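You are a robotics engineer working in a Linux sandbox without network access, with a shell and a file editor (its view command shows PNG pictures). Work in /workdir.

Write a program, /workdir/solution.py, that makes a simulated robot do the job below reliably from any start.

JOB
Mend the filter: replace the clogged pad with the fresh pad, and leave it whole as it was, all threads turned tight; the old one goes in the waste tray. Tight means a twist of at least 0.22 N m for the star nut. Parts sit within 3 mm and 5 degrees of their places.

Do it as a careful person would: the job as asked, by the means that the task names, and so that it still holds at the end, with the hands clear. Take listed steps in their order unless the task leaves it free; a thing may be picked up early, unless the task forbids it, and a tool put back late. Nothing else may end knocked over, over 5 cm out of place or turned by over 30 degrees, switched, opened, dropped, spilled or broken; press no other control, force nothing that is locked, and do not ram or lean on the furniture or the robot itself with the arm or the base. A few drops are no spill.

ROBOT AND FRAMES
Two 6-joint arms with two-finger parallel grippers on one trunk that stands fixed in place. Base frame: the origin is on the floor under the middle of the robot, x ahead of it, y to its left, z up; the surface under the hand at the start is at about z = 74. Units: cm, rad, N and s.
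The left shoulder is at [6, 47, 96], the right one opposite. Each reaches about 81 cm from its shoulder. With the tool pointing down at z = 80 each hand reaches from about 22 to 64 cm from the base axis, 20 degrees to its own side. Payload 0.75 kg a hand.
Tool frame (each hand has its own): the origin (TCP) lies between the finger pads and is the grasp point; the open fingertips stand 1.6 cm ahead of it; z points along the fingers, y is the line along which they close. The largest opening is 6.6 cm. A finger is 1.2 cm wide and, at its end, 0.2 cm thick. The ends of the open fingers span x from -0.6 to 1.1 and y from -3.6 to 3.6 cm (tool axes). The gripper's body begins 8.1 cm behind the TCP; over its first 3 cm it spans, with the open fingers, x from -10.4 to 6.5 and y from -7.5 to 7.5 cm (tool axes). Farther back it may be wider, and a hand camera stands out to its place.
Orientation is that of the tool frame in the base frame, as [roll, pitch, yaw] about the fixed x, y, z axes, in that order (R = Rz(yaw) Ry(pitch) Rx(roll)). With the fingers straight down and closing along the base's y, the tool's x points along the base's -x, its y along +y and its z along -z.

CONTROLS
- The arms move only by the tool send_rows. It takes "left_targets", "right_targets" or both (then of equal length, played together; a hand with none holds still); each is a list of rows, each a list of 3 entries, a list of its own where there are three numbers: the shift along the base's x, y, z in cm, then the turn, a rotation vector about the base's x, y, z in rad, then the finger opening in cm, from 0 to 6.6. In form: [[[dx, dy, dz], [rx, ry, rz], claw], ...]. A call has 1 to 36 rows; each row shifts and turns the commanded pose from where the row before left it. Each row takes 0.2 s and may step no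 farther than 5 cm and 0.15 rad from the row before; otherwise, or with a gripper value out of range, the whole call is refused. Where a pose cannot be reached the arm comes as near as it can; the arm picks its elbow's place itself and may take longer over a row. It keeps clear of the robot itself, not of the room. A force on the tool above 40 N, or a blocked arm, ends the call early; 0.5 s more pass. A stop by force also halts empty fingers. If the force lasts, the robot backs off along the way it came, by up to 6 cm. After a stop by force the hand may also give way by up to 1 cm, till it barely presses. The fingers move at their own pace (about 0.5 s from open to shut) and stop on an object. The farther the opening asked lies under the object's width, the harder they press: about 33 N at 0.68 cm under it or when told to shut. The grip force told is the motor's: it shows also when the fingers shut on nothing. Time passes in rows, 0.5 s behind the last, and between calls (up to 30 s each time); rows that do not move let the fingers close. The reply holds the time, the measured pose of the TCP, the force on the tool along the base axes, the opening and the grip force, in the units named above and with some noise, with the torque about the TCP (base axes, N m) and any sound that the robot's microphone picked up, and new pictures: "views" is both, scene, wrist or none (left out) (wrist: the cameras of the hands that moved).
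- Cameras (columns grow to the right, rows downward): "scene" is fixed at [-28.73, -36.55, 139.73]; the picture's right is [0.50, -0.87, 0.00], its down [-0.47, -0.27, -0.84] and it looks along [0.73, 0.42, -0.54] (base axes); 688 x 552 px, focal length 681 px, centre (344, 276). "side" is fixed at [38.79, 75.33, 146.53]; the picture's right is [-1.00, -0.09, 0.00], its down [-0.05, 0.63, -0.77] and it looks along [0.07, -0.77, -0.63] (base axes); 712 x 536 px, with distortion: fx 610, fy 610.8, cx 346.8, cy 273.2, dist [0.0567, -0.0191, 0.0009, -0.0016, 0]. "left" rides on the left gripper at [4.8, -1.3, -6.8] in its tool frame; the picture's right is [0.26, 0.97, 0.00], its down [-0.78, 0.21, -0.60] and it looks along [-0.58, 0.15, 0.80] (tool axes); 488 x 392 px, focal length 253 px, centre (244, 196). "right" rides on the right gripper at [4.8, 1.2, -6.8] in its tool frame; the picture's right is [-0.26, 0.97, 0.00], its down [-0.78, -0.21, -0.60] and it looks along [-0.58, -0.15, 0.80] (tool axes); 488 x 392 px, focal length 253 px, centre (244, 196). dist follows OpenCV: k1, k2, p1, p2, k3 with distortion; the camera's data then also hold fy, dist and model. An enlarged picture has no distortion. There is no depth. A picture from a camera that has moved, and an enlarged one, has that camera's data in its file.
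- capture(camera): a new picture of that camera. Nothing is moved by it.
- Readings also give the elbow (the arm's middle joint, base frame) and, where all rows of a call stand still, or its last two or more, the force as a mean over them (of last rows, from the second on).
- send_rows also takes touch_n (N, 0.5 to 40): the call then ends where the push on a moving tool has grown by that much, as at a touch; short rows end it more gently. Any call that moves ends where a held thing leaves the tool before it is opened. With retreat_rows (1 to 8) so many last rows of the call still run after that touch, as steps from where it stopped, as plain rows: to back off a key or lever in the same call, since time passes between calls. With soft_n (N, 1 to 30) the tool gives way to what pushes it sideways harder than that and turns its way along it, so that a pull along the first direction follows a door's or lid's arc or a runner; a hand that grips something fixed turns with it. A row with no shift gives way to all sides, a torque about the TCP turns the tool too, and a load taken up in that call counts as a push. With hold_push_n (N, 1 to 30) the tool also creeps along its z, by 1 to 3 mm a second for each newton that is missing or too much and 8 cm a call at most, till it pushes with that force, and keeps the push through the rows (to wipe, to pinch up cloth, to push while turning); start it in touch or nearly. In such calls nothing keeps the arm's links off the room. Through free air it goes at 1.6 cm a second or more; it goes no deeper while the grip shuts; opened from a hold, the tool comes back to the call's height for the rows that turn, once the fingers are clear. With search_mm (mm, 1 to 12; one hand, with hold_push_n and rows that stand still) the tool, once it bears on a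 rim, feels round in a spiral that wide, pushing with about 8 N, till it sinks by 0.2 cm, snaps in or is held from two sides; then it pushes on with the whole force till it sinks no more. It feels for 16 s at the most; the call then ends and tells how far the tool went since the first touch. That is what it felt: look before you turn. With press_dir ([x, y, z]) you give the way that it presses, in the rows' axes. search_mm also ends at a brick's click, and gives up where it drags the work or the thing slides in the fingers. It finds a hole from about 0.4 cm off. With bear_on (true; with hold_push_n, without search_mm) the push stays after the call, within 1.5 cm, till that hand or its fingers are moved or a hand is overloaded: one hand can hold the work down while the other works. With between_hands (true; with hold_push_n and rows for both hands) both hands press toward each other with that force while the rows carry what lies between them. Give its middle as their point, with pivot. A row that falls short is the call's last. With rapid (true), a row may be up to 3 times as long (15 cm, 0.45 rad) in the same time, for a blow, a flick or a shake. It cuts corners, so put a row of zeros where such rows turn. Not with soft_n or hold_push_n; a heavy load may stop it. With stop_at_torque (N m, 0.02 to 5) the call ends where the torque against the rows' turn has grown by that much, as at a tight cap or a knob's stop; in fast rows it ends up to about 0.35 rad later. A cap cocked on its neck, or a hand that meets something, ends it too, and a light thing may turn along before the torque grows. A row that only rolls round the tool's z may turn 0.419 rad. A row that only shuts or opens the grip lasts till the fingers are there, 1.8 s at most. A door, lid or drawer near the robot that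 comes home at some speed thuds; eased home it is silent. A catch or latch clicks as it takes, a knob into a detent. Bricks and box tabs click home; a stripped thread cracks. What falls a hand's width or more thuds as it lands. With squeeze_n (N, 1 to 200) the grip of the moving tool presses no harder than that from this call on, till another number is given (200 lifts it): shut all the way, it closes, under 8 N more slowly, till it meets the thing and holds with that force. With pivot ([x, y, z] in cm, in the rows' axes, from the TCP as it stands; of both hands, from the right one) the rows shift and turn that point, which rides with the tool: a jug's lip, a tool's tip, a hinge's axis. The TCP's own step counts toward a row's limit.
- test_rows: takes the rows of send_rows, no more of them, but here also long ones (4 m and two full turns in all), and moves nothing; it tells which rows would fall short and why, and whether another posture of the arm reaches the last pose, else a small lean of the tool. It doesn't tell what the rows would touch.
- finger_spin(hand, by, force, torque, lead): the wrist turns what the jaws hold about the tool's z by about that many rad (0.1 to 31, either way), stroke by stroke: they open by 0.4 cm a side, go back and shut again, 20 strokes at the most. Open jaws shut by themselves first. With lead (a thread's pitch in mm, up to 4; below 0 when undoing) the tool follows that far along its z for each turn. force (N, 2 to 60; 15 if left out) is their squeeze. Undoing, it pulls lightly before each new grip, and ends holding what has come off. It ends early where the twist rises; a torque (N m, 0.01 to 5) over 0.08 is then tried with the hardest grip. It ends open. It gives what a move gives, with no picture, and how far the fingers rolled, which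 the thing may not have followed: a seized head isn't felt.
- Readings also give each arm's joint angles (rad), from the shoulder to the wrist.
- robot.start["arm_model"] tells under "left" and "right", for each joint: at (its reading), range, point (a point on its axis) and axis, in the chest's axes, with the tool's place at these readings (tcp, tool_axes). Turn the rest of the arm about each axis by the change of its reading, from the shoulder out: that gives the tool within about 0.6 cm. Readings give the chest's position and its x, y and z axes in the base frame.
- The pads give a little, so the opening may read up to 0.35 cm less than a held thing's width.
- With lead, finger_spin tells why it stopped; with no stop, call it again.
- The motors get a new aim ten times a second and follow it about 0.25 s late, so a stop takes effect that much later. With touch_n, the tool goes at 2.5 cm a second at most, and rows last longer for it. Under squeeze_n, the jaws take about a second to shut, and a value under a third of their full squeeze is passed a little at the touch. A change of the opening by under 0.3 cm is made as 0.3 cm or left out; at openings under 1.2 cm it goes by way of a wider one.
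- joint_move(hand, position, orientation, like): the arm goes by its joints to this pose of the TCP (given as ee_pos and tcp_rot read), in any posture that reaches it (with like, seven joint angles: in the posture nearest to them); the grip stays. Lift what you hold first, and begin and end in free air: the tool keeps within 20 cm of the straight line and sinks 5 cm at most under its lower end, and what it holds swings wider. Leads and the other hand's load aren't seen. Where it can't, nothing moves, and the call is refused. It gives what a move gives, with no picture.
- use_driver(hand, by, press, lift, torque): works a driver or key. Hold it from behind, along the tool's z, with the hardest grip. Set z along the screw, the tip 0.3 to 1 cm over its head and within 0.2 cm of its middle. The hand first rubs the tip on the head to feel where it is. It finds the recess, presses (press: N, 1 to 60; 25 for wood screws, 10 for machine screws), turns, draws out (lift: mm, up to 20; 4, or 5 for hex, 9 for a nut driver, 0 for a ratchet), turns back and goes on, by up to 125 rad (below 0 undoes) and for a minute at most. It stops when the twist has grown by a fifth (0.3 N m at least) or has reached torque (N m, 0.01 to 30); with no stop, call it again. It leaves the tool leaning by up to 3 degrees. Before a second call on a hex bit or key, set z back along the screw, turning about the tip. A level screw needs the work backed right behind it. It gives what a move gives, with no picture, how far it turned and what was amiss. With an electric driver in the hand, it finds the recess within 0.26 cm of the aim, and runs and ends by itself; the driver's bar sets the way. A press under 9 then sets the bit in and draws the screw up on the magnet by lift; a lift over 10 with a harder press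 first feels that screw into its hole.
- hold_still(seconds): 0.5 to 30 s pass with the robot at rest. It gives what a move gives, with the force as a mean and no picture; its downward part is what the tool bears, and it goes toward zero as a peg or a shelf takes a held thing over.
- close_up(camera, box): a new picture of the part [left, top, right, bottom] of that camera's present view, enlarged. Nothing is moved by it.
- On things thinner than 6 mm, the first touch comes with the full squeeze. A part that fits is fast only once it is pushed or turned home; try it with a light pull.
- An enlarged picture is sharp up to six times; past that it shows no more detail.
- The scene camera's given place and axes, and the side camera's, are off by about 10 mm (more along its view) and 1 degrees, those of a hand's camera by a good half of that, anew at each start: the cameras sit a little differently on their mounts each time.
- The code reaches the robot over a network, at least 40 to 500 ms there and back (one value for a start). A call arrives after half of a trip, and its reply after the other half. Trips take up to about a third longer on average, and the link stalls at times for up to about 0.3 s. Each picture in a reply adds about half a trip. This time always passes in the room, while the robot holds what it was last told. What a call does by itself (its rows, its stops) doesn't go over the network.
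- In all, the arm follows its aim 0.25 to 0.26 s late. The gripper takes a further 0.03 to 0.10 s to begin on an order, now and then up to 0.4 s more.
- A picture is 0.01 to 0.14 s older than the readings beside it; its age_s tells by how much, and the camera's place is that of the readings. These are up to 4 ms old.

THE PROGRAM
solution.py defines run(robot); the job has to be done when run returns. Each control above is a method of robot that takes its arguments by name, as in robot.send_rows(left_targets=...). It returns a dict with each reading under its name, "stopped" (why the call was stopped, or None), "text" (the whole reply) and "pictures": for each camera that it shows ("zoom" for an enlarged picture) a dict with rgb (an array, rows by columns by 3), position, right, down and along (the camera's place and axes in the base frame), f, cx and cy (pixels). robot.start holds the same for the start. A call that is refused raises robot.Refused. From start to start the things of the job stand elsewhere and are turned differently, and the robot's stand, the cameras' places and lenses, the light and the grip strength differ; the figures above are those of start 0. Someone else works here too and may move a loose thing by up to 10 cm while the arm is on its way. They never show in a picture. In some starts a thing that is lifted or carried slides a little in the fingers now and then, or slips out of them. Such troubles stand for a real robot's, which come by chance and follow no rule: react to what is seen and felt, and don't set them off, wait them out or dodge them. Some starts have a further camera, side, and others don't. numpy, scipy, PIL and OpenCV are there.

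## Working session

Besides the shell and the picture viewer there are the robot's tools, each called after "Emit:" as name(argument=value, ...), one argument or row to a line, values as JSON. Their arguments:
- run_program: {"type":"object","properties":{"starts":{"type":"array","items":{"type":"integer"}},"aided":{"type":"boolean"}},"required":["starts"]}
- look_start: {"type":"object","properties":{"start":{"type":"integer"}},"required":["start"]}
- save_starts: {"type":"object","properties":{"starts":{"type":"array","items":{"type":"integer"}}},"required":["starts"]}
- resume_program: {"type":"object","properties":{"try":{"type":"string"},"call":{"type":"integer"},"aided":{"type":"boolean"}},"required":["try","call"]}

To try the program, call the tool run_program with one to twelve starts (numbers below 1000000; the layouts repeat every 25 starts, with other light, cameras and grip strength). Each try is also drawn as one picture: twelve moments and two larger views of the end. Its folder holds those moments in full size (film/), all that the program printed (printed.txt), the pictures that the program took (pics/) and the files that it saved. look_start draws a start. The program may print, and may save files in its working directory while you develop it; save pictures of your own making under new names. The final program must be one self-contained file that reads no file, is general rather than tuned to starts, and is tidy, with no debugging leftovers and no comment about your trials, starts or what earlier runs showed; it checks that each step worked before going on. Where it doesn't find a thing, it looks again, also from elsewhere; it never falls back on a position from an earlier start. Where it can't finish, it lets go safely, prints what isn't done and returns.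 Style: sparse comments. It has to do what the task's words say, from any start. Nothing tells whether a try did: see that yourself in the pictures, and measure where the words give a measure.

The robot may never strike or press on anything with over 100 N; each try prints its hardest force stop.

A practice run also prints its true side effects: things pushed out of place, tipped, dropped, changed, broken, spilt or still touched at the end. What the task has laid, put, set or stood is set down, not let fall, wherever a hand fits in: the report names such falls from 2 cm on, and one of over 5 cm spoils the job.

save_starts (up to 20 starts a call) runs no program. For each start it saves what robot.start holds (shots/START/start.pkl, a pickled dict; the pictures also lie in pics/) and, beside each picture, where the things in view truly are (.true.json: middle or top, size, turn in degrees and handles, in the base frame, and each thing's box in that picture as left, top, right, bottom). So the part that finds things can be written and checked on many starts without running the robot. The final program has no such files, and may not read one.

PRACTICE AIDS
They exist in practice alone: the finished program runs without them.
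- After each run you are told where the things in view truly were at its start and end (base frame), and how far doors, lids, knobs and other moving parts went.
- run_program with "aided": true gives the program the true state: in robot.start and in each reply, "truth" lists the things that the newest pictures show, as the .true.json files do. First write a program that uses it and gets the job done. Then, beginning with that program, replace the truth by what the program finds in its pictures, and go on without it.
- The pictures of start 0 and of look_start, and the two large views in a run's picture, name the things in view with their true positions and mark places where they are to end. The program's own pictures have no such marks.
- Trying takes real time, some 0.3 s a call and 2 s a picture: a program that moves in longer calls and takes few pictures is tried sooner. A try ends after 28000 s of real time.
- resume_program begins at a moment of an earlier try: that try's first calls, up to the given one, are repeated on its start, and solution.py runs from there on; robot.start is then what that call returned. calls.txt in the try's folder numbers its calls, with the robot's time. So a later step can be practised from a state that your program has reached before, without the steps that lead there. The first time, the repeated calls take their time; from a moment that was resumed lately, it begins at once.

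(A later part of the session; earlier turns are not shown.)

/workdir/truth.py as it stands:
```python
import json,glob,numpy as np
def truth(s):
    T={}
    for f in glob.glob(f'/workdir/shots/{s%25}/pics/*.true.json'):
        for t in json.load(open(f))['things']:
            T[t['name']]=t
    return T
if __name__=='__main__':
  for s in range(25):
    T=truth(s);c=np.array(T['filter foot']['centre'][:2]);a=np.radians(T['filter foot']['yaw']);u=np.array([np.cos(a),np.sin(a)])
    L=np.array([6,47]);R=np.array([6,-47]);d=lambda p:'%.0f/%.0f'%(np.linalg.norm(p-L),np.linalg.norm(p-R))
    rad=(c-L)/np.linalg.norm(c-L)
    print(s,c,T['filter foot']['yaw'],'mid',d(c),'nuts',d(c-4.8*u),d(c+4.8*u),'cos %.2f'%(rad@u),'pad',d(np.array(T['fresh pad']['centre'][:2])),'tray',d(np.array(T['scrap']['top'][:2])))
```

```bash
cd /workdir && cat devjob.py dev.py mock.py
```

```text
import main
from main import *
from dev import *
import traceback,sys
STATE={}
_fit=main.fit
def logged_fit(view,shape,guess,spread,trials=120):
    f=_fit(view,shape,guess,spread,trials);robot=STATE['robot'];fr=sys._getframe(1);names=[];part=None
    while fr and len(names)<2:
        n=fr.f_code.co_name
        if n=='fit':part=fr.f_locals['self']
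        elif n[0]!='<' and n not in('w','best_fit'):names.append(n)
        fr=fr.f_back
    tag=names[0]+' '+(part.name if part else '-')
    d=step_between(guess,f.pose);ok=part is None or part.matches(view,f.pose)
    robot.fits.append((tag,max(i for i,l in enumerate(robot.log) if l[0]=='capture' and l[1]['camera']!='scene'),view.camera,view.tool,np.packbits(view.clear),shape,guess,f.pose,f.quality))
    print('  fit#%d c%d %s q%.2f s%.0f v%.2f'%(len(robot.fits),len(robot.log),tag,f.quality,f.support,f.share),(d[:3]/DEG).round(1),d[3:].round(2),'' if ok else 'TINT')
    return f
class Dev(Job):
    def recover(s):
        print('   !! c%d'%len(s.robot.log),[r['stopped'] for n,k,r in s.robot.log if n=='send_rows'][-1],[l for n,k,r in s.robot.log[-3:] for l in r['text'].split('\n') if 'ound' in l or 'reach' in l])
        for x in s.robot.capture(camera='scene').get('truth',[]):
            if 'centre' in x and 'leaf' not in x['name']:print('      ',x['name'],x['centre'],x['yaw'],x['tilt'])
        Job.recover(s)
def traced(cls):
    for n in ('pick','lift','put','thread','unscrew','screw_down','calibrate','slide_filter','find','sight_studs','recover','discard','inspect','tighten'):
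        if not hasattr(cls,n):continue
        def w(s,*a,_f=getattr(cls,n),_n=n,**k):
            print(_n,'c%d'%len(s.robot.log),*[getattr(x,'name',getattr(x,'hand',x[:3,3].round(1) if isinstance(x,np.ndarray) and x.ndim==2 else '')) for x in a])
            return _f(s,*a,**k)
        setattr(cls,n,w)
traced(Dev)
def go(robot,cls,fn='work'):
    import io,contextlib
    robot=Proxy(robot);robot.fits=[];out=io.StringIO();STATE['robot']=robot;main.fit=logged_fit
    try:
        with contextlib.redirect_stdout(out):
            try: getattr(cls(robot),fn)()
            except Exception: print(traceback.format_exc()[-900:])
    finally:
        open('trace.txt','w').write(out.getvalue())
        print(' | '.join(l.replace('Trying again: the ','')[:60] for l in out.getvalue().split('\n') if l[:1].isupper() or 'Error' in l or 'Trouble:' in l)[-330:])
        robot.dump();pickle.dump(robot.fits,open('fits.pkl','wb'))
import pickle,numpy as np,cv2,time
np.set_printoptions(precision=2,suppress=True,linewidth=200)
class Proxy:
    def __init__(s,r): s.r=r;s.start=r.start;s.Refused=r.Refused;s.log=[]
    def __getattr__(s,n):
        def f(**k):
            rep=getattr(s.r,n)(**k);s.log.append((n,k,rep));return rep
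        return f
    def dump(s): pickle.dump((s.start,s.log),open('log.pkl','wb'))
    def truth(s,*names):
        t=s.capture(camera='scene').get('truth',[])
        return [(x['name'][:6],x.get('centre'),x['yaw'],x.get('tilt')) for x in t if x['name'].startswith(names)]
    def off(s,name):
        t=s.capture(camera='scene').get('truth',[]);f=[x for x in t if x['name']=='filter foot'];p=[x for x in t if x['name']==name]
        if not f or not p:return None
        f=f[0];p=max(p,key=lambda x:x['centre'][2]);c=np.array(f['centre'][:2])
        if name=='star nut':
            h=4.8*np.array([np.cos(np.radians(f['yaw'])),np.sin(np.radians(f['yaw']))]);c=min((c+h,c-h),key=lambda c:np.linalg.norm(c-p['centre'][:2]))
        return (c-p['centre'][:2]).round(2),(f['yaw']-p['yaw']+90)%180-90,p['foot_top_z'][0]
def draw(v,shape,T,k=2,img=None,col=(0,255,255)):
    from main import apply,inv
    if img is None:
        img=cv2.resize(v.rgb[...,::-1],None,fx=k,fy=k,interpolation=cv2.INTER_CUBIC)
        m=cv2.resize(v.clear,None,fx=k,fy=k,interpolation=cv2.INTER_NEAREST)==0;img[m,0]=img[m,0]//2+60
    P,_=shape.seen_from(apply(inv(T),v.camera[:3,3]))
    for u in v.pixels(apply(T,P)):
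        if np.abs(u).max()<5000: cv2.circle(img,tuple(((u+.5)*k-.5).round().astype(int)),2,col,-1)
    return img
import sys,pickle,io,contextlib,traceback,time
import main
from main import *
from truth import truth
from multiprocessing import Pool
np.set_printoptions(precision=1,suppress=True,linewidth=200)
class Mock:
    Refused=ValueError
    def __init__(s,k):
        s.start=pickle.load(open(f'shots/{k}/start.pkl','rb'));s.rep=dict(s.start,stopped=None,text='');s.C={};s.width=5.8;s.t=0;s.calls=0;s.n=0;s.pics=0;s.warn=[]
    def joint_move(s,hand,position,orientation,like):
        s.C[hand]=pose(Rotation.from_euler('xyz',orientation).as_matrix(),position);return s.rep
    def send_rows(s,**k):
        h='left' if 'left_targets' in k else 'right';a=s.job.arms[h=='right'];q=a.q;s.calls+=1
        assert 1<=len(k[h+'_targets'])<=36
        for dp,dr,c in k[h+'_targets']:
            roll=norm(np.cross(dr,s.C[h][:3,2]))<1e-3
            assert norm(dp)<=5 and norm(dr)<=(.419 if roll else .15),(dp,dr)
            C=s.C[h];s.C[h]=pose(turn(dr)@C[:3,:3],C[:3,3]+dp);q=a.inverse(s.C[h],q);s.t+=.2
            if (q<a.limits[:,0]).any() or (q>a.limits[:,1]).any():s.warn.append('limit %s %s'%(h,q))
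            if a.stretch(s.C[h])>60.6:s.warn.append('stretch %.1f'%a.stretch(s.C[h]))
        s.t+=.7;q=q-a.bias-FRICTION*a.slack;T=a.forward(q);j=np.zeros(7);j[JOINTS]=q
        s.rep=dict(s.rep,**{h+'_ee_pos':T[:3,3],h+'_tcp_rot':Rotation.from_matrix(T[:3,:3]).as_euler('xyz'),h+'_joint angles':j,h+'_finger_gap':c or s.width-.1,'stopped':None})
        if 'stop_at_torque' in k:
            s.n+=1
            if s.n%3==0:s.rep['stopped']='torque';s.C[h]=T
        s.rep[h+'_ft_torque']=[0,0,.5 if 'stop_at_torque' in k and s.rep['stopped'] else .1]
        return s.rep
    def capture(s,camera):
        s.pics+=1;p=dict(s.start['pictures'][camera])
        if camera!='scene':
            a=s.job.arms[camera=='right'];T=a.read@a.mount;p.update(position=T[:3,3],right=T[:3,0],down=T[:3,1],along=T[:3,2])
        return {'pictures':{camera:p}}
    def off(s,n):return ''
    def truth(s,*n):return []
Part.matches=lambda *a:True
main.fit=lambda view,shape,guess,*a:Fit(guess,1,.7,50,np.eye(6)*1e4)
Arm.mark_fingers=lambda s:None
class MJ(Job):
    def guesses(s,view,part,c,span,level=0):
        if part.pose is not None:return []
        t=s.t[{'filter':'filter foot'}.get(part.name,part.name)];return [upright(*t['centre'][:2],t['yaw']*DEG)]
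    def grasp(s,arm,part):s.robot.width=part.size[1];Job.grasp(s,arm,part)
    def slide_filter(s,way):s.robot.width=5.8;s.out.append('slide%s'%way);Job.slide_filter(s,way)
    def best_grip(s,arm,part,*a):r=Job.best_grip(s,arm,part,*a);s.last=r[0];return r
    def pick(s,arm,part,places,into=None):
        r=Job.pick(s,arm,part,places,into);s.out.append('%s:%s%s%s'%(arm.hand[0],part.name[:3],'>%d,%d'%tuple(r[:2,3]) if into is None else '>'+into.name[0],'!%.0f'%s.last if s.last>3 else ''));return r
    def put_aside(s,arm):p=arm.load;Job.put_aside(s,arm);s.out.append('n%s'%p.pose[:3,3].round())
    def recover(s):raise ValueError('mishap')
    def step(s):
        assert len(s.out)<24
        return Job.step(s)
def one(k):
    cv2.setNumThreads(1);r=Mock(k);t0=time.time()
    with contextlib.redirect_stdout(io.StringIO()):
        j=MJ(r);r.job=j;j.t=truth(k);j.out=[]
        if 'waste tray' not in j.t:j.t['waste tray']=dict(centre=[55,-28],yaw=-90)
        try:j.work()
        except Exception:j.out.append(traceback.format_exc()[-700:])
    return '%d t%d c%d p%d %.0fs '%(k,r.t,r.calls,r.pics,time.time()-t0)+' '.join(o for o in j.out if '>f' not in o or '!' in o)+(' WARN %d %s'%(len(r.warn),r.warn[0]) if r.warn else '')
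if __name__=='__main__':
    for r in Pool(2).imap(one,[int(a) for a in sys.argv[1:]] or range(25)):print(r,flush=True)
```

```bash
cd /workdir && ls runs; ls runs/016_start4; sed -n 1,200p runs/016_start4/trace.txt | cut -c1-200
```

```text
003_start13
004_start13
005_start0
006_start0
006_start12
006_start7
007_start0
008_start0
009_start0
010_start0
010_start12
011_start8
012_start8
013_start3
014_start3
014_start5
015_start1
015_start10
015_start14
015_start16
015_start19
015_start2
015_start23
015_start24
015_start4
015_start5
015_start6
015_start9
016_start1
016_start10
016_start14
016_start16
016_start19
016_start2
016_start23
016_start24
016_start4
016_start5
016_start6
016_start9
017_start2
017_start24
017_start9
calls.txt
film
film.png
fits.pkl
log.pkl
pics
printed.txt
solution.py
trace.txt
find c2 filter
  fit#1 c6 spot filter q0.29 s-1 v0.92 [ 5.2 -1.5  0.4] [-0.02 -2.06 -0.72] 
  fit#2 c6 spot filter q0.29 s-1 v0.92 [ 5.2 -1.5  0.4] [-0.02 -2.06 -0.72] 
  fit#3 c6 spot filter q0.65 s36 v0.88 [ 2.4  4.4 -2.3] [-0.97  0.52 -0.14] 
  fit#4 c6 spot filter q0.53 s25 v0.92 [0.2 1.2 0.4] [0.29 0.13 0.38] 
  fit#5 c6 spot filter q0.45 s17 v0.89 [2.7 1.1 0.6] [-0.24  0.28 -0.39] 
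  fit#6 c6 spot filter q0.40 s12 v0.93 [-3.3  0.9  8.8] [ 0.57  0.77 -0.62] 
  fit#7 c6 spot filter q0.26 s-5 v0.80 [-0.4  0.2 -3.1] [-0.19 -0.23  0.44] 
  fit#8 c6 spot filter q0.53 s16 v0.48 [1.3 0.4 0.8] [0.2  0.95 0.64] 
  fit#9 c8 spot filter q0.76 s61 v0.94 [ 0.3 -0.4  0.2] [ 0.26  0.21 -0.43] 
  fit#10 c8 spot filter q0.76 s61 v0.94 [ 0.3 -0.4  0.2] [ 0.26  0.21 -0.43] 
  fit#11 c8 spot filter q0.77 s61 v0.94 [ 2.6  4.  -1.1] [-0.91  0.33 -0.59] 
  fit#12 c8 spot filter q0.76 s61 v0.94 [2.6 4.1 0.7] [ 0.1   0.6  -0.59] 
  fit#13 c8 spot filter q0.51 s27 v0.90 [2.5 1.6 0.9] [-0.65  0.55 -0.43] 
  fit#14 c8 spot filter q0.29 s-2 v0.93 [-1.   0.6 10.1] [-0.77  1.42 -0.48] 
  fit#15 c8 spot filter q0.39 s10 v0.77 [1.4 0.6 0.9] [-0.05  0.29 -0.44] 
  fit#16 c8 spot filter q0.31 s1 v0.69 [ 2.5 -0.8 -6.3] [ 0.21 -0.47  0.05] 
calibrate c8 left filter
  fit#17 c10 calibrate filter q0.74 s53 v0.95 [ 0.1  0.1 -0.3] [-0.15  0.14  0.01] 
  fit#18 c13 calibrate filter q0.67 s37 v0.95 [-0.1  0.4  0.1] [-0.09 -0.03  0.01] 
  fit#19 c15 calibrate filter q0.61 s31 v0.95 [ 0.2  0.3 -1. ] [ 0.01 -0.09 -0.15] 
  fit#20 c17 calibrate filter q0.72 s67 v0.98 [ 0.   0.3 -0. ] [-0.05 -0.01  0.09] 
  fit#21 c19 calibrate filter q0.71 s47 v0.81 [ 0.1 -0.1 -0. ] [-0.07  0.04  0.02] 
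  fit#22 c21 calibrate filter q0.76 s74 v1.00 [-0.3  0.1 -0. ] [-0.01  0.01  0.02] 
   cal [ 0.    0.38  0.04 -4.58  0.86 -0.03] [-0.    0.    0.01  0.35  0.62 -0.54] [0.41 0.49 1.61 0.39 0.54 0.61] 2
find c21 fresh pad
  fit#23 c25 spot fresh pad q0.51 s22 v1.00 [-1.4 -1.   1.3] [-0.45  2.62  0.07] TINT
  fit#24 c25 spot fresh pad q0.51 s22 v1.00 [-1.4 -1.   1.3] [-0.45  2.62  0.07] TINT
  fit#25 c25 spot fresh pad q0.84 s53 v0.96 [-1.6 -0.8  1.2] [0.15 0.05 0.09] 
  fit#26 c25 spot fresh pad q0.84 s54 v0.96 [ -1.9  -0.9 -14.6] [0.06 0.63 0.08] 
  fit#27 c25 spot fresh pad q0.11 s-6 v0.32 [ 0.1 -0.   0.8] [0.02 0.26 0.05] 
  fit#28 c25 spot fresh pad q0.13 s-6 v0.33 [ 0.   0.1 -1.5] [0.01 0.22 0.1 ] 
  fit#29 c25 spot fresh pad q0.13 s-6 v0.33 [ 0.1  0.1 -1.4] [0.01 0.2  0.03] 
  fit#30 c25 spot fresh pad q0.83 s53 v0.96 [-1.5 -0.6 17.1] [0.33 0.01 0.11] 
calibrate c25 right fresh pad
  fit#31 c27 calibrate fresh pad q0.87 s58 v1.00 [-0.4 -0.8 -0.2] [ 0.1  -0.03 -0.07] 
  fit#32 c30 calibrate fresh pad q0.85 s52 v1.00 [-0.8 -1.2  0.3] [ 0.06 -0.19 -0.06] 
  fit#33 c32 calibrate fresh pad q0.83 s50 v1.00 [ 0.2 -0.6  0. ] [-0.02  0.03 -0.1 ] 
  fit#34 c34 calibrate fresh pad q0.84 s66 v0.99 [-0.3 -0.1 -0. ] [-0.06  0.04  0.08] 
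  fit#35 c36 calibrate fresh pad q0.85 s68 v0.97 [-0.2 -0.  -0.1] [-0.   -0.05 -0.03] 
  fit#36 c38 calibrate fresh pad q0.76 s54 v1.00 [0.1 0.  0.1] [-0.    0.02 -0.03] 
   cal [-0.    0.15 -0.07 -0.75  1.46  2.24] [-0.   -0.    0.   -0.14  0.15 -0.02] [0.29 0.26 0.35 0.48 0.35 0.21] 2
find c38 waste tray
  fit#37 c41 spot waste tray q0.18 s-13 v0.91 [ 0.2 -0.1 -1.9] [-0.71  0.38 -0.  ] 
  fit#38 c41 spot waste tray q0.18 s-13 v0.91 [ 0.2 -0.1 -1.9] [-0.71  0.38 -0.  ] 
  fit#39 c41 spot waste tray q0.70 s39 v0.77 [ 0.8 -0.1 -2.5] [-0.    0.46 -0.03] 
  fit#40 c41 spot waste tray q0.70 s39 v0.77 [0.9 0.1 9.4] [ 0.87 -0.48 -0.03] 
  fit#41 c41 spot waste tray q0.22 s-4 v0.36 [ 0.1 -0.  -0.4] [ 0.01 -0.18 -0.  ] 
  fit#42 c41 spot waste tray q0.16 s-11 v0.64 [-0.1 -0.1  0.4] [-0.42 -0.26  0.1 ] 
  fit#43 c41 spot waste tray q0.24 s-5 v0.70 [-0.   0.2  2.3] [-0.27  0.08  0.06] 
  fit#44 c41 spot waste tray q0.16 s-16 v0.92 [-0.1 -0.1 -0.6] [ 0.15  0.5  -0.14] 
  fit#45 c44 spot filter q0.72 s51 v0.94 [ 0.1  0.  -0. ] [ 0.01  0.03 -0.03] 
unscrew c44 star nut
  fit#46 c46 spot filter q0.74 s53 v0.94 [ 0.   0.1 -0. ] [-0.04  0.02  0.05] 
  fit#47 c48 sight star nut q0.42 s5 v1.00 [ 0.1 -0.   1.9] [-0.02 -0.06 -0.05] 
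  fit#48 c48 sight star nut q0.53 s9 v1.00 [ 0.  -0.  -0.8] [-0.07 -0.04 -0.18] 
  fit#49 c48 sight star nut q0.56 s10 v1.00 [0.  0.  1.8] [-0.02 -0.08 -0.17] 
  fit#50 c51 sight star nut q0.60 s13 v1.00 [-0.   0.  -3.6] [-0.06  0.1  -0.2 ] 
  fit#51 c51 sight star nut q0.41 s5 v1.00 [-0.  -0.   1.7] [ 0.01 -0.02 -0.03] 
  fit#52 c51 sight star nut q0.76 s20 v1.00 [-0.  -0.   6.6] [-0.11  0.12 -0.27] 
  fit#53 c58 sight star nut q0.84 s24 v1.00 [-0.   0.   2.6] [-0.03 -0.14 -0.03] 
  fit#54 c58 sight star nut q0.59 s13 v1.00 [ 0.   0.  -8.6] [-0.08 -0.09 -0.05] 
  fit#55 c58 sight star nut q0.52 s10 v1.00 [0.  0.  8.3] [-0.02 -0.11 -0.06] 
  fit#56 c66 sight star nut q0.86 s25 v1.00 [-0.1  0.  -1.2] [ 0.15 -0.09  0.06] 
  fit#57 c66 sight star nut q0.50 s9 v1.00 [ 0.1  0.1 -5.5] [ 0.06 -0.11  0.02] 
  fit#58 c66 sight star nut q0.56 s11 v1.00 [-0.   0.1  4.6] [ 0.1  -0.1  -0.06] 
  fit#59 c74 sight star nut q0.83 s23 v1.00 [-0.  -0.  -1.1] [ 0.09 -0.01  0.  ] 
  fit#60 c74 sight star nut q0.57 s12 v1.00 [ -0.1   0.  -10.7] [ 0.05 -0.08 -0.06] 
  fit#61 c74 sight star nut q0.67 s16 v1.00 [-0.1 -0.  12.1] [ 0.1  -0.03 -0.06] 
  fit#62 c82 sight star nut q0.82 s23 v1.00 [-0.  -0.   0.7] [ 0.08  0.11 -0.02] 
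  fit#63 c82 sight star nut q0.62 s14 v1.00 [ -0.1  -0.  -11.4] [ 0.15  0.02 -0.09] 
  fit#64 c82 sight star nut q0.49 s8 v1.00 [-0.1  0.   5.3] [ 0.06  0.08 -0.04] 
  fit#65 c90 sight star nut q0.81 s22 v1.00 [-0.  -0.  -2.3] [-0.11  0.16  0.  ] 
  fit#66 c90 sight star nut q0.54 s10 v1.00 [-0.  -0.1 -7.3] [ 0.04  0.2  -0.11] 
  fit#67 c90 sight star nut q0.55 s11 v1.00 [-0.  -0.   8.1] [-0.11  0.14 -0.07] 
  fit#68 c98 sight star nut q0.81 s22 v1.00 [ 0.  -0.  -0.2] [-0.14  0.05 -0.  ] 
  fit#69 c98 sight star nut q0.59 s12 v1.00 [-0.  -0.  -8.6] [-0.1   0.15 -0.05] 
  fit#70 c98 sight star nut q0.49 s8 v1.00 [-0.  -0.   8.4] [-0.12  0.05 -0.07] 
  fit#71 c106 sight star nut q0.80 s22 v1.00 [ 0.  -0.   0.5] [-0.14 -0.05  0.01] 
  fit#72 c106 sight star nut q0.58 s12 v1.00 [-0.1 -0.  -9.5] [-0.14  0.06 -0.06] 
  fit#73 c106 sight star nut q0.58 s12 v1.00 [-0.  -0.  10.8] [-0.12 -0.05 -0.03] 
lift c111 left
  fit#74 c113 sight_load star nut q0.82 s18 v0.79 [-0.4  0.1  0.9] [ 0.05 -0.05 -0.05] 
  fit#75 c113 sight_load star nut q0.53 s8 v0.81 [-0.1  0.2 -6.5] [ 0.03 -0.   -0.12] 
  fit#76 c113 sight_load star nut q0.56 s9 v0.81 [ 0.  -0.1  6.6] [ 0.03  0.03 -0.14] 
put c113 left [52. 18. 74.]
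  fit#77 c115 sight_load star nut q0.83 s18 v0.79 [-0.4 -0.   0.6] [ 0.   -0.01 -0.01] 
  fit#78 c115 sight_load star nut q0.59 s10 v0.79 [ 0.2  0.1 -4.4] [-0.    0.1  -0.14] 
  fit#79 c115 sight_load star nut q0.58 s10 v0.81 [0.  0.1 4.4] [-0.05  0.06 -0.11] 
unscrew c119 star nut
  fit#80 c121 spot filter q0.71 s51 v0.95 [0.  0.1 0.3] [0.02 0.03 0.03] 
  fit#81 c123 sight star nut q0.40 s4 v1.00 [ 0.   0.  -0.4] [-0.14 -0.01 -0.02] 
  fit#82 c123 sight star nut q0.51 s8 v1.00 [ 0.  -0.  -0.9] [-0.08 -0.06 -0.13] 
  fit#83 c123 sight star nut q0.56 s10 v1.00 [0.  0.  1.4] [-0.02 -0.09 -0.16] 
  fit#84 c127 sight star nut q0.62 s14 v1.00 [-0.1  0.  -3.4] [-0.03  0.06 -0.18] 
  fit#85 c127 sight star nut q0.41 s5 v1.00 [-0.   0.   0.7] [-0.01 -0.07 -0.02] 
  fit#86 c127 sight star nut q0.77 s21 v1.00 [-0.   0.   7.5] [-0.07  0.11 -0.28] 
  fit#87 c135 sight star nut q0.85 s24 v1.00 [-0.   0.   0.4] [-0.07 -0.16 -0.03] 
  fit#88 c135 sight star nut q0.53 s10 v1.00 [  0.   -0.  -10.3] [-0.11 -0.11 -0.03] 
  fit#89 c135 sight star nut q0.55 s11 v1.00 [0.  0.  5.8] [-0.09 -0.15 -0.11] 
  fit#90 c143 sight star nut q0.85 s25 v1.00 [-0.   0.1 -1.1] [ 0.09 -0.08 -0.02] 
  fit#91 c143 sight star nut q0.55 s11 v1.00 [ 0.   0.  -0.8] [-0.   -0.11 -0.11] 
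  fit#92 c143 sight star nut q0.61 s14 v1.00 [-0.   0.1 10.7] [ 0.08 -0.09 -0.09] 
  fit#93 c151 sight star nut q0.83 s23 v1.00 [-0.   0.   0.9] [0.12 0.01 0.02] 
  fit#94 c151 sight star nut q0.62 s14 v1.00 [ -0.    0.  -11.2] [ 0.08 -0.1  -0.07] 
  fit#95 c151 sight star nut q0.49 s8 v1.00 [-0.   0.1  5.8] [ 0.09 -0.   -0.03] 
  fit#96 c159 sight star nut q0.83 s23 v1.00 [-0.  -0.  -1.5] [0.06 0.12 0.01] 
  fit#97 c159 sight star nut q0.59 s13 v1.00 [-0.  -0.  -6.7] [ 0.15 -0.   -0.15] 
  fit#98 c159 sight star nut q0.67 s16 v1.00 [-0.1 -0.  12.7] [ 0.04  0.12 -0.03] 
  fit#99 c167 sight star nut q0.82 s23 v1.00 [ 0.  -0.  -0.6] [-0.07  0.13 -0.  ] 
  fit#100 c167 sight star nut q0.60 s13 v1.00 [-0.  -0.1 -9. ] [ 0.07  0.14 -0.12] 
  fit#101 c167 sight star nut q0.51 s9 v1.00 [-0.   0.   2.9] [-0.09  0.12 -0.04] 
  fit#102 c175 sight star nut q0.81 s22 v1.00 [-0.  -0.   0.6] [-0.15  0.09 -0.  ] 
  fit#103 c175 sight star nut q0.58 s12 v1.00 [-0.  -0.  -7.7] [-0.04  0.17 -0.09] 
  fit#104 c175 sight star nut q0.59 s12 v1.00 [-0.  -0.  10.2] [-0.13  0.07 -0.05] 
  fit#105 c184 sight star nut q0.79 s21 v1.00 [ 0.  -0.   2.4] [-0.15 -0.09  0.01] 
  fit#106 c184 sight star nut q0.62 s14 v1.00 [ -0.1  -0.  -11.5] [-0.17  0.   -0.03] 
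  fit#107 c184 sight star nut q0.51 s9 v1.00 [-0. -0.  4.] [-0.11 -0.09 -0.03] 
lift c189 left
  fit#108 c191 sight_load star nut q0.76 s16 v0.83 [-0.4  0.3 -0.2] [ 0.05 -0.   -0.07] 
  fit#109 c191 sight_load star nut q0.56 s9 v0.80 [-0.3  0.1 -0.7] [ 0.08 -0.03 -0.05] 
  fit#110 c191 sight_load star nut q0.62 s11 v0.83 [-0.1  0.3  6.5] [ 0.01  0.08 -0.15] 
put c191 left [40. 26. 74.]
  fit#111 c193 sight_load star nut q0.84 s18 v0.79 [-0.3  0.  -1.5] [ 0.01 -0.01  0.02] 
  fit#112 c193 sight_load star nut q0.60 s10 v0.80 [ 0.2  0.1 -3.3] [ 0.01  0.09 -0.1 ] 
  fit#113 c193 sight_load star nut q0.65 s12 v0.83 [0.1 0.2 6.4] [-0.05  0.07 -0.09] 
pick c197 left head plate [30. 28. 74.]
  fit#114 c199 spot filter q0.70 s53 v0.95 [ 0.   0.2 -0.5] [-0.08  0.1  -0.04] 
  fit#115 c201 sight head plate q0.61 s30 v0.92 [0.3 0.2 0.2] [-0.12 -0.07 -0.05] 
lift c205 left
  fit#116 c207 sight_load head plate q0.74 s43 v0.88 [ 0.7  0.2 -0.2] [-0.03 -0.09 -0.01] 
put c207 left [30. 28. 74.]
  fit#117 c209 sight_load head plate q0.68 s37 v0.88 [0.1 0.  0. ] [ 0.01 -0.   -0.  ] 
pick c213 left coarse pad [50. 30. 74.]
  fit#118 c215 spot filter q0.67 s56 v0.96 [-0.   0.2 -0.1] [-0.01 -0.01 -0.02] 
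  fit#119 c217 sight coarse pad q0.77 s60 v0.97 [ 0.2 -0.2  0. ] [-0.17 -0.04  0.03] 
lift c221 left
  fit#120 c223 sight_load coarse pad q0.69 s47 v0.89 [ 0.8 -0.1  0.2] [ 0.06  0.03 -0.03] 
put c223 left [50. 30. 74.]
  fit#121 c225 sight_load coarse pad q0.65 s43 v0.89 [-0.1  0.1 -0. ] [-0. -0.  0.] 
pick c229 left feed plate [40. 38. 74.]
  fit#122 c231 spot filter q0.69 s53 v0.96 [ 0.1  0.2 -0. ] [-0.07 -0.01 -0.03] 
  fit#123 c233 sight feed plate q0.82 s47 v0.96 [0.2 0.1 0. ] [-0.19 -0.02  0.01] 
lift c237 left
  fit#124 c239 sight_load feed plate q0.83 s42 v0.83 [ 0.5 -0.   0.5] [ 0.06  0.09 -0.01] 
put c239 left [40. 38. 74.]
  fit#125 c241 sight_load feed plate q0.83 s42 v0.83 [ 0.4 -0.1 -0. ] [ 0. -0.  0.] 
pick c245 left collector plate [52.  6. 74.]
  fit#126 c247 spot filter q0.63 s48 v0.96 [-0.8  0.2  0.1] [-0.03  0.03 -0.06] 
  fit#127 c247 spot filter q0.63 s48 v0.96 [-0.8  0.2  0.1] [-0.03  0.03 -0.06] 
  fit#128 c247 spot filter q0.63 s48 v0.96 [-0.9  0.2 -0.3] [ 0.09  0.16 -0.12] 
  fit#129 c247 spot filter q0.63 s48 v0.96 [-0.9  0.2 -0.3] [-1.65  0.41 -0.12] 
  fit#130 c247 spot filter q0.29 s-2 v0.96 [-0.7  0.2 -3.9] [ 0.27  0.92 -0.12] 
  fit#131 c247 spot filter q0.50 s26 v0.94 [-0.7  1.  -0.5] [-0.21  0.4  -0.28] 
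  fit#132 c247 spot filter q0.62 s47 v0.96 [-0.8  0.3 -8.2] [ 0.1  -1.08 -0.1 ] 
  fit#133 c247 spot filter q0.20 s-15 v1.00 [-0.5  0.3  0.3] [-0.04  0.58 -0.05] 
  fit#134 c249 sight collector plate q0.72 s37 v0.93 [ 0.1 -0.1  0.1] [-0.24 -0.09  0.04] 
lift c253 left
  fit#135 c255 sight_load collector plate q0.84 s43 v0.85 [ 0.9  0.1 -0.2] [ 0.1  -0.02  0.  ] 
put c255 left [52.  6. 74.]
  fit#136 c257 sight_load collector plate q0.82 s41 v0.85 [0. 0. 0.] [-0. -0. -0.] 
discard c261
pick c261 left clogged pad [30. -8. 74.]
  fit#137 c263 spot filter q0.62 s43 v0.96 [-1.1  0.3 -0. ] [-0.03 -0.2  -0.01] 
  fit#138 c263 spot filter q0.62 s43 v0.96 [-1.1  0.3 -0. ] [-0.03 -0.2  -0.01] 
  fit#139 c263 spot filter q0.62 s43 v0.96 [-1.2  0.3 -0.3] [ 0.09  0.17 -0.11] 
  fit#140 c263 spot filter q0.62 s43 v0.96 [-1.2  0.2 -0.3] [-1.9   0.42 -0.11] 
  fit#141 c263 spot filter q0.28 s-2 v0.99 [-0.4  0.4 -0.2] [ 0.08  0.32 -0.  ] 
  fit#142 c263 spot filter q0.47 s21 v0.94 [-1.3 -0.3 -0.4] [-0.29  0.18 -0.2 ] 
  fit#143 c263 spot filter q0.16 s-19 v1.00 [-0.1 -0.3 -0.1] [-0.08  0.18 -0.04] 
  fit#144 c263 spot filter q0.28 s-3 v0.96 [-0.1 -0.  -3.8] [ 0.29  0.92 -0.08] 
  fit#145 c265 sight clogged pad q0.73 s37 v0.92 [ 0.1 -0.1  0.1] [-0.26 -0.11  0.05] 
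lift c269 left
  fit#146 c271 sight_load clogged pad q0.81 s41 v0.86 [ 0.8 -0.  -0.4] [ 0.11 -0.    0.01] 
put c271 left [30. -8. 74.]
  fit#147 c273 sight_load clogged pad q0.89 s48 v0.86 [ 0.  0. -0.] [ 0.   -0.   -0.01] 
discard c277
  fit#148 c280 spot waste tray q0.73 s43 v0.89 [ 0.7 -0.4  0.2] [-0.03  0.01 -0.04] 
pick c280 right clogged pad [ 51.6 -20.3  74.3] waste tray
  fit#149 c282 spot clogged pad q0.54 s16 v1.00 [ 0.7 -0.2 -1.6] [ 0.28  1.1  -0.27] 
  fit#150 c282 spot clogged pad q0.54 s16 v1.00 [ 0.7 -0.2 -1.6] [ 0.28  1.1  -0.27] 
  fit#151 c282 spot clogged pad q0.84 s36 v1.00 [-0.7 -0.2 -1.8] [-0.04 -0.   -0.04] 
  fit#152 c282 spot clogged pad q0.52 s15 v0.92 [0.3 0.2 1.7] [ 0.28 -0.1  -0.08] 
  fit#153 c282 spot clogged pad q0.16 s-9 v1.00 [ 0.1 -0.   0.7] [-0.2  -0.02 -0.01] 
  fit#154 c282 spot clogged pad q0.49 s12 v0.82 [ 0.7 -0.3 -1.7] [ 0.09  0.05 -0.12] 
  fit#155 c282 spot clogged pad q0.13 s-11 v1.00 [ 0.1 -0.1 -1. ] [ 0.15 -0.28 -0.04] 
  fit#156 c284 sight clogged pad q0.88 s52 v0.97 [-0.1 -0.2  0. ] [-0.03 -0.02  0.07] 
lift c289 right
  fit#157 c291 sight_load clogged pad q0.89 s47 v0.84 [-0.3 -0.3  0.4] [-0.05  0.19  0.01] 
put c291 right [ 51.6 -20.3  74.3] waste tray
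  fit#158 c293 sight_load clogged pad q0.80 s40 v0.85 [ 0. -0.  0.] [-0.   -0.    0.01] 
  fit#159 c293 put - q0.61 s17 v0.34 [0. 0. 0.] [0.08 0.02 0.04] 
  fit#160 c299 spot waste tray q0.74 s44 v0.89 [ 0.5 -0.4  0. ] [0.03 0.03 0.01] 
  fit#161 c301 spot clogged pad q0.87 s38 v1.00 [ 0.   0.1 -0.1] [ 0.11 -0.06 -0.05] 
pick c301 right fresh pad [30. -8. 74.]
  fit#162 c303 spot fresh pad q0.88 s56 v1.00 [ 0.1 -0.1  0. ] [ 0.    0.   -0.06] 
  fit#163 c305 sight fresh pad q0.77 s61 v0.94 [ 0.1 -0.  -0.1] [ 0.05 -0.    0.11] 
lift c308 right
  fit#164 c310 sight_load fresh pad q0.73 s55 v0.92 [ 0.1 -0.3 -0.6] [0.17 0.13 0.04] 
put c310 right [30. -8. 74.]
```

View /workdir/runs/016_start4/film.png

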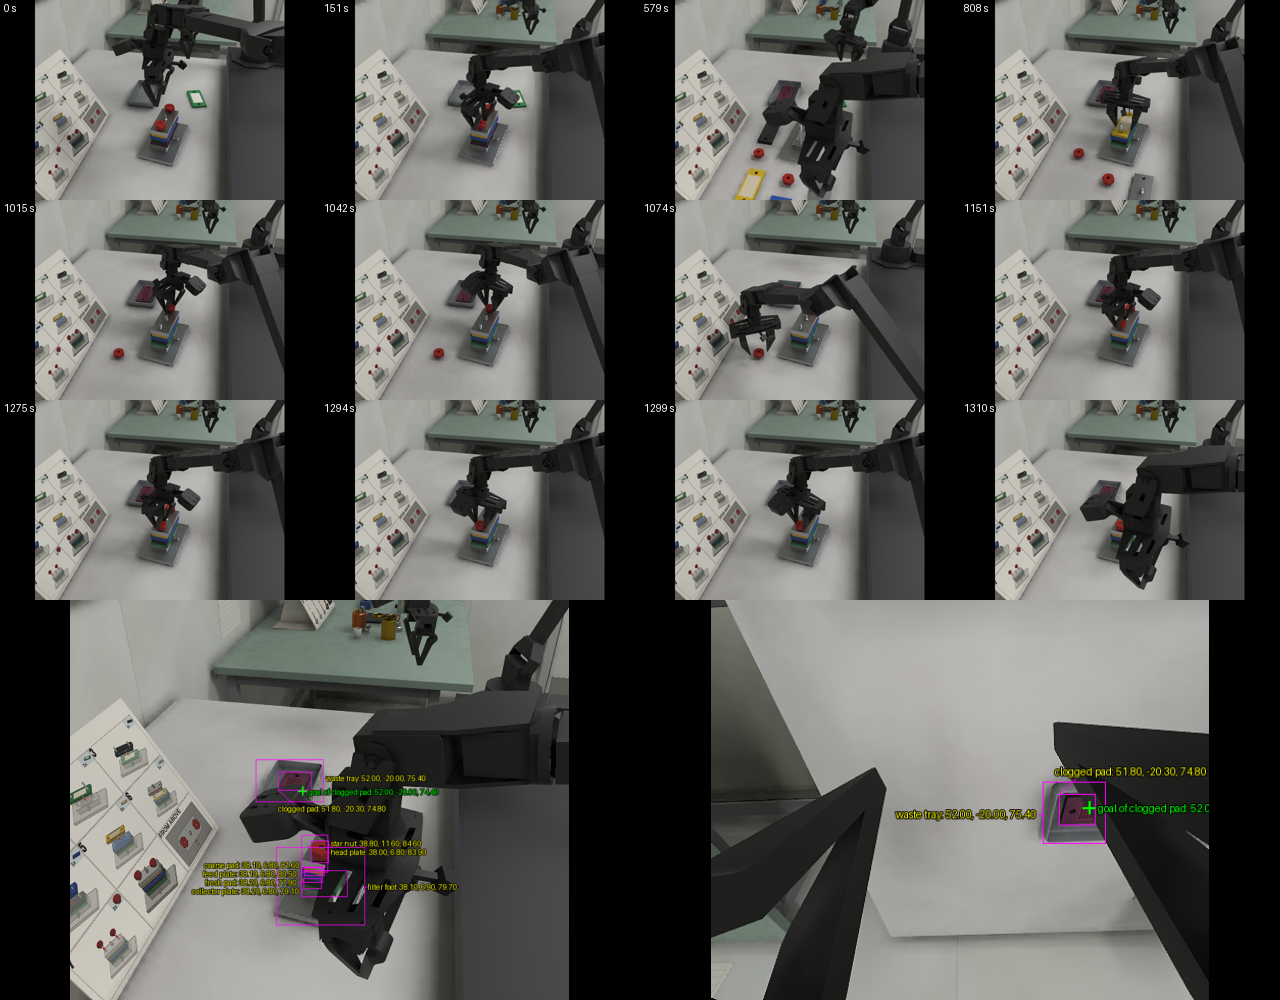

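```bash
cd /workdir && grep -v 'fit#' runs/016_start4/trace.txt | sed -n 20,140p | cut -c1-220; cat runs/016_start4/printed.txt | cut -c1-400
```

```text
pick c229 left feed plate [40. 38. 74.]
lift c237 left
put c239 left [40. 38. 74.]
pick c245 left collector plate [52.  6. 74.]
lift c253 left
put c255 left [52.  6. 74.]
discard c261
pick c261 left clogged pad [30. -8. 74.]
lift c269 left
put c271 left [30. -8. 74.]
discard c277
pick c280 right clogged pad [ 51.6 -20.3  74.3] waste tray
lift c289 right
put c291 right [ 51.6 -20.3  74.3] waste tray
pick c301 right fresh pad [30. -8. 74.]
lift c308 right
put c310 right [30. -8. 74.]
sight_studs c316
pick c319 left fresh pad [38.8  7.8 77.5] filter
lift c327 left
thread c329 left
   try [ 0.02  0.02 -0.48] [0.   0.04 0.74] [1.7, -1.8, 0.7] (array([0.1, 0. ]), -1.0, 84.7)
   seat [-0.02  0.   -0.01] [-0.9, -0.7, 6.9] (array([0., 0.]), -1.0, 77.5)
sight_studs c343
pick c345 left collector plate [38.8  7.9 78.4] filter
Trying again: the collector plate is not where it should be.
recover c349
   !! c349 None []
       filter foot [38.2, 6.8, 79.7] -98.0 0
       fresh pad [38.3, 6.8, 77.9] 83.0 0
       collector plate [50.6, -2.2, 74.7] -91.0 0
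       feed plate [40.1, 37.1, 74.7] -91.0 0
       coarse pad [49.9, 28.8, 74.4] -91.0 0
       head plate [29.9, 27.2, 75.8] -91.0 0
       star nut [51.4, 16.7, 75.1] 90.0 0
       star nut [39.7, 24.9, 75.1] 88.0 0
       clogged pad [51.8, -20.3, 74.8] 90.0 0
       waste tray [52.0, -20.0, 75.4] -90.0 0
find c353 collector plate
sight_studs c357
pick c359 left collector plate [38.8  7.8 78.4] filter
lift c371 left
thread c373 left
   try [ 0.04 -0.03 -0.43] [ 0.1  -0.03  0.66] [0.8, -1.2, 3.0] (array([ 0.1, -0.1]), 0.0, 84.8)
   seat [-0.1   0.07  0.  ] [0.4, -0.7, 5.9] (array([-0.1,  0. ]), 0.0, 78.4)
sight_studs c388
pick c390 left feed plate [38.8  7.8 79.8] filter
lift c398 left
thread c400 left
   try [-0.02 -0.06 -0.27] [ 0.09 -0.15  0.87] [-1.5, 1.7, 0.1] (array([ 0.1, -0.1]), 0.0, 84.6)
   seat [-0.03  0.04 -0.04] [-0.1, 0.2, 8.3] (array([0., 0.]), 0.0, 79.8)
sight_studs c411
pick c413 left coarse pad [38.8  7.8 81.2] filter
lift c420 left
thread c422 left
   try [ 0.03  0.06 -0.71] [0.03 0.   0.72] [-0.8, 0.5, 1.4] (array([0.1, 0. ]), 0.0, 84.7)
   seat [ 0.    0.02 -0.01] [0.9, -1.6, 8.4] (array([0.1, 0. ]), 0.0, 81.2)
sight_studs c432
pick c434 left head plate [38.8  7.8 82. ] filter
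lift c442 left
thread c444 left
   try [ 0.12 -0.16 -0.43] [0.05 0.04 0.51] [1.1, -0.9, 0.4] (array([0.2, 0. ]), 0.0, 84.9)
   seat [-0.    0.04  0.01] [1.9, -3.0, 5.3] (array([0.1, 0. ]), 0.0, 82.1)
sight_studs c459
pick c461 left star nut [38.2  3.1 83.5] filter
lift c469 left
thread c471 left
   try [ 0.02 -0.   -0.42] [-0.    0.06  0.25] [4.2, -4.5, 10.9] (array([0.23, 0.05]), 29.0, 85.4)
   try [-0.01  0.02 -0.65] [-0.2  -0.04  0.61] [0.7, -2.3, 2.3] (array([ 0.03, -0.05]), 28.0, 85.1)
   seat [-0.25 -0.02  0.27] [1.2, -2.4, 5.0] (array([ 0.03, -0.05]), 29.0, 84.2)
screw_down c485 star nut
   stroke 1 10.21 None 2.69 0.11 (array([ 0.03, -0.05]), -24.0, 84.1)
   stroke 2 10.13 None 2.69 0.1 (array([ 0.03, -0.05]), -77.0, 84.0)
   stroke 3 10.01 None 2.70 0.11 (array([ 0.03, -0.05]), 52.0, 83.9)
   stroke 4 9.90 None 2.68 0.08 (array([ 0.03, -0.05]), 3.0, 83.8)
   stroke 5 9.79 None 2.69 0.14 (array([ 0.03, -0.05]), -51.0, 83.7)
   stroke 6 9.66 None 2.69 0.13 (array([ 0.03, -0.05]), 76.0, 83.6)
   stroke 7 9.59 None 2.68 0.16 (array([ 0.03, -0.05]), 25.0, 83.5)
   stroke 8 9.48 stopped in row 7 (left hand): the torque grew by the amount asked; the commanded pose is now the measured one -2.10 -0.31 (array([ 0.03, -0.05]), 59.0, 83.5)
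      -2.095 0.39 [-98.0, 90.0, 22.0]
      -2.065 0.39 [-98.0, 90.0, 21.0]
      -2.034 0.42 [-98.0, 90.0, 19.0]
      -2.008 0.44 [-98.0, 90.0, 17.0]
      -1.978 0.5 [-98.0, 90.0, 16.0]
      -1.949 0.5 [-98.0, 90.0, 14.0]
      -1.922 0.54 [-98.0, 90.0, 13.0]
      -1.894 0.52 [-98.0, 90.0, 11.0]
sight_studs c578
pick c580 left star nut [39.2 12.6 83.5] filter
Trying again: the fingers did not get round the star nut.
recover c589
   !! c589 None []
       filter foot [38.2, 6.8, 79.7] -98.0 0
       fresh pad [38.2, 6.8, 77.9] 83.0 0
       collector plate [38.3, 6.8, 79.1] -98.0 0
       feed plate [38.1, 6.8, 80.5] -98.0 0
       coarse pad [38.1, 6.8, 81.6] -97.0 0
       head plate [38.0, 6.8, 83.9] -98.0 0
       star nut [51.4, 16.7, 75.1] 90.0 0
       star nut [37.5, 2.1, 84.6] 11.0 0
       clogged pad [51.8, -20.3, 74.8] 90.0 0
       waste tray [52.0, -20.0, 75.4] -90.0 0
sight_studs c593
pick c595 left star nut [39.2 12.6 83.5] filter
lift c603 left
thread c605 left
   try [-0.    0.03 -0.68] [-0.01  0.13  0.26] [1.7, -1.5, 11.0] (array([0.47, 0.15]), -31.0, 85.5)
   try [-0.01 -0.03 -0.51] [-0.03  0.02  0.27] [1.4, -1.9, 11.5] (array([0.37, 0.05]), -31.0, 85.4)
   try [-0.05 -0.04 -0.56] [-0.09  0.02  0.27] [0.5, 0.3, 9.2] (array([0.37, 0.05]), -31.0, 85.4)
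   try [-0.22  0.01 -0.26] [-0.29  0.05  0.41] [1.8, -0.7, 3.9] (array([0.17, 0.05]), -31.0, 85.3)
   seat [-0.28 -0.02  0.08] [2.7, -0.4, 3.1] (array([ 0.17, -0.05]), -31.0, 84.4)
screw_down c635 star nut
   stroke 1 10.20 None 2.68 0.09 (array([ 0.07, -0.05]), -83.0, 84.1)
   stroke 2 10.10 None 2.68 0.09 (array([ 0.07, -0.05]), 45.0, 84.0)
   stroke 3 9.99 None 2.69 0.08 (array([-0.03, -0.05]), -5.0, 83.9)
   stroke 4 9.88 None 2.69 0.07 (array([-0.03, -0.05]), -58.0, 83.8)
   stroke 5 9.78 None 2.69 0.13 (array([-0.03, -0.05]), 70.0, 83.7)
   stroke 6 9.66 None 2.69 0.17 (array([-0.03,  0.05]), 19.0, 83.6)
   stroke 7 9.54 None 2.69 0.18 (array([-0.03, -0.05]), -32.0, 83.5)
   stroke 8 9.46 stopped in row 8 (left hand): the torque grew by the amount asked; the commanded pose is now the measured one -2.06 -0.25 (array([-0.03,  0.05]), 3.0, 83.5)
      -2.064 0.25 [-98.0, 79.0, 11.0]
collector plate is not where it should be. | fingers did not get round the star nut.
```

```bash
cd /workdir && for r in runs/016_start*; do echo == $r; grep -v 'fit#' $r/trace.txt | awk '/pick.*filter$/{name=$4" "$5} /   try|   seat/{ if (name ~ /head/) print}' | cut -c1-150; done
```

```text
== runs/016_start1
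   try [ 0.03 -0.12 -0.35] [ 0.08 -0.03  0.49] [1.8, -0.5, 0.2] (array([0.2, 0. ]), 0.0, 84.9)
   seat [ 0.04 -0.02 -0.07] [0.7, 0.4, 3.5] (array([0.2, 0. ]), 0.0, 82.1)
== runs/016_start10
   try [-0.03 -0.03 -0.54] [-0.14  0.14  0.02] [1.5, -0.7, 7.3] (array([-0.2,  0. ]), 0.0, 85.4)
   try [-0.03  0.03 -0.63] [-0.02  0.1   0.49] [0.8, -1.1, -0.1] (array([-0.1,  0. ]), 0.0, 84.9)
   seat [-0.06  0.15 -1.38] [-4.0, 4.1, 18.2] (array([-0.1,  0.1]), 0.0, 83.4)
   try [ 0.05  0.03 -0.18] [0.08 0.04 1.  ] [0.6, -0.7, 0.7] (array([ 0. , -0.1]), 0.0, 84.5)
   seat [0.13 0.05 0.04] [2.3, -1.5, 8.4] (array([ 0.1, -0.1]), 0.0, 82.1)
== runs/016_start14
   try [-0.03 -0.03 -0.31] [ 0.02 -0.07  0.44] [0.6, -0.3, 0.3] (array([0.1, 0. ]), 0.0, 85.0)
   seat [-0.1  -0.2  -1.39] [-1.2, -2.9, 16.9] (array([ 0.1, -0.2]), 0.0, 83.5)
   try [ 0.02 -0.08 -0.37] [0.   0.08 1.22] [-1.5, -1.0, -0.3] (array([0.2, 0.1]), 0.0, 84.3)
   seat [-0.06 -0.03  0.08] [1.4, 1.7, 10.7] (array([0.1, 0. ]), 0.0, 82.1)
== runs/016_start16
== runs/016_start19
   try [ 0.02 -0.02 -0.18] [ 0.03 -0.03  1.24] [-4.4, 2.6, -0.2] (array([ 0.1, -0.2]), 0.0, 84.3)
   seat [-0.01 -0.01  0.11] [6.2, -3.5, 10.9] (array([ 0.1, -0.1]), 0.0, 82.1)
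== runs/016_start2
   try [-0.06  0.02 -0.36] [-0.08  0.11  0.37] [1.7, -0.7, 0.1] (array([-0.1,  0.1]), 0.0, 85.0)
   seat [-0.13  0.13 -1.41] [-2.4, 1.3, 18.1] (array([-0.2,  0.1]), 0.0, 83.4)
   try [-0.01 -0.14 -0.33] [-0.01  0.04  0.5 ] [1.0, -0.8, 0.4] (array([-0.1,  0. ]), 0.0, 84.9)
   seat [-0.11  0.1  -1.41] [-1.0, 1.7, 17.7] (array([-0.1,  0.1]), 0.0, 83.4)
   try [ 0.01 -0.05 -0.44] [-0.04  0.07  0.47] [0.2, -1.6, 0.3] (array([-0.1,  0. ]), 0.0, 84.9)
   seat [-0.    0.05 -0.05] [2.3, -2.7, 4.0] (array([0., 0.]), 0.0, 82.1)
== runs/016_start23
== runs/016_start24
== runs/016_start4
   try [ 0.12 -0.16 -0.43] [0.05 0.04 0.51] [1.1, -0.9, 0.4] (array([0.2, 0. ]), 0.0, 84.9)
   seat [-0.    0.04  0.01] [1.9, -3.0, 5.3] (array([0.1, 0. ]), 0.0, 82.1)
== runs/016_start5
   try [-0.04 -0.04 -0.2 ] [-0.02  0.02  0.9 ] [0.8, -0.4, 0.9] (array([ 0. , -0.1]), 0.0, 84.5)
   seat [-0.1   0.08 -0.05] [0.3, 0.2, 9.9] (array([0., 0.]), 0.0, 82.1)
== runs/016_start6
   try [ 0.09 -0.19 -0.35] [-0.   -0.07  0.03] [-3.2, 3.7, 6.1] (array([ 0. , -0.3]), 0.0, 85.4)
   try [ 0.04 -0.09 -0.47] [ 0.04 -0.01  0.74] [0.9, -1.6, -0.9] (array([ 0.1, -0.2]), 0.0, 84.8)
   seat [0.02 0.01 0.06] [2.7, -0.8, 4.8] (array([ 0.1, -0.2]), 0.0, 82.1)
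== runs/016_start9
```

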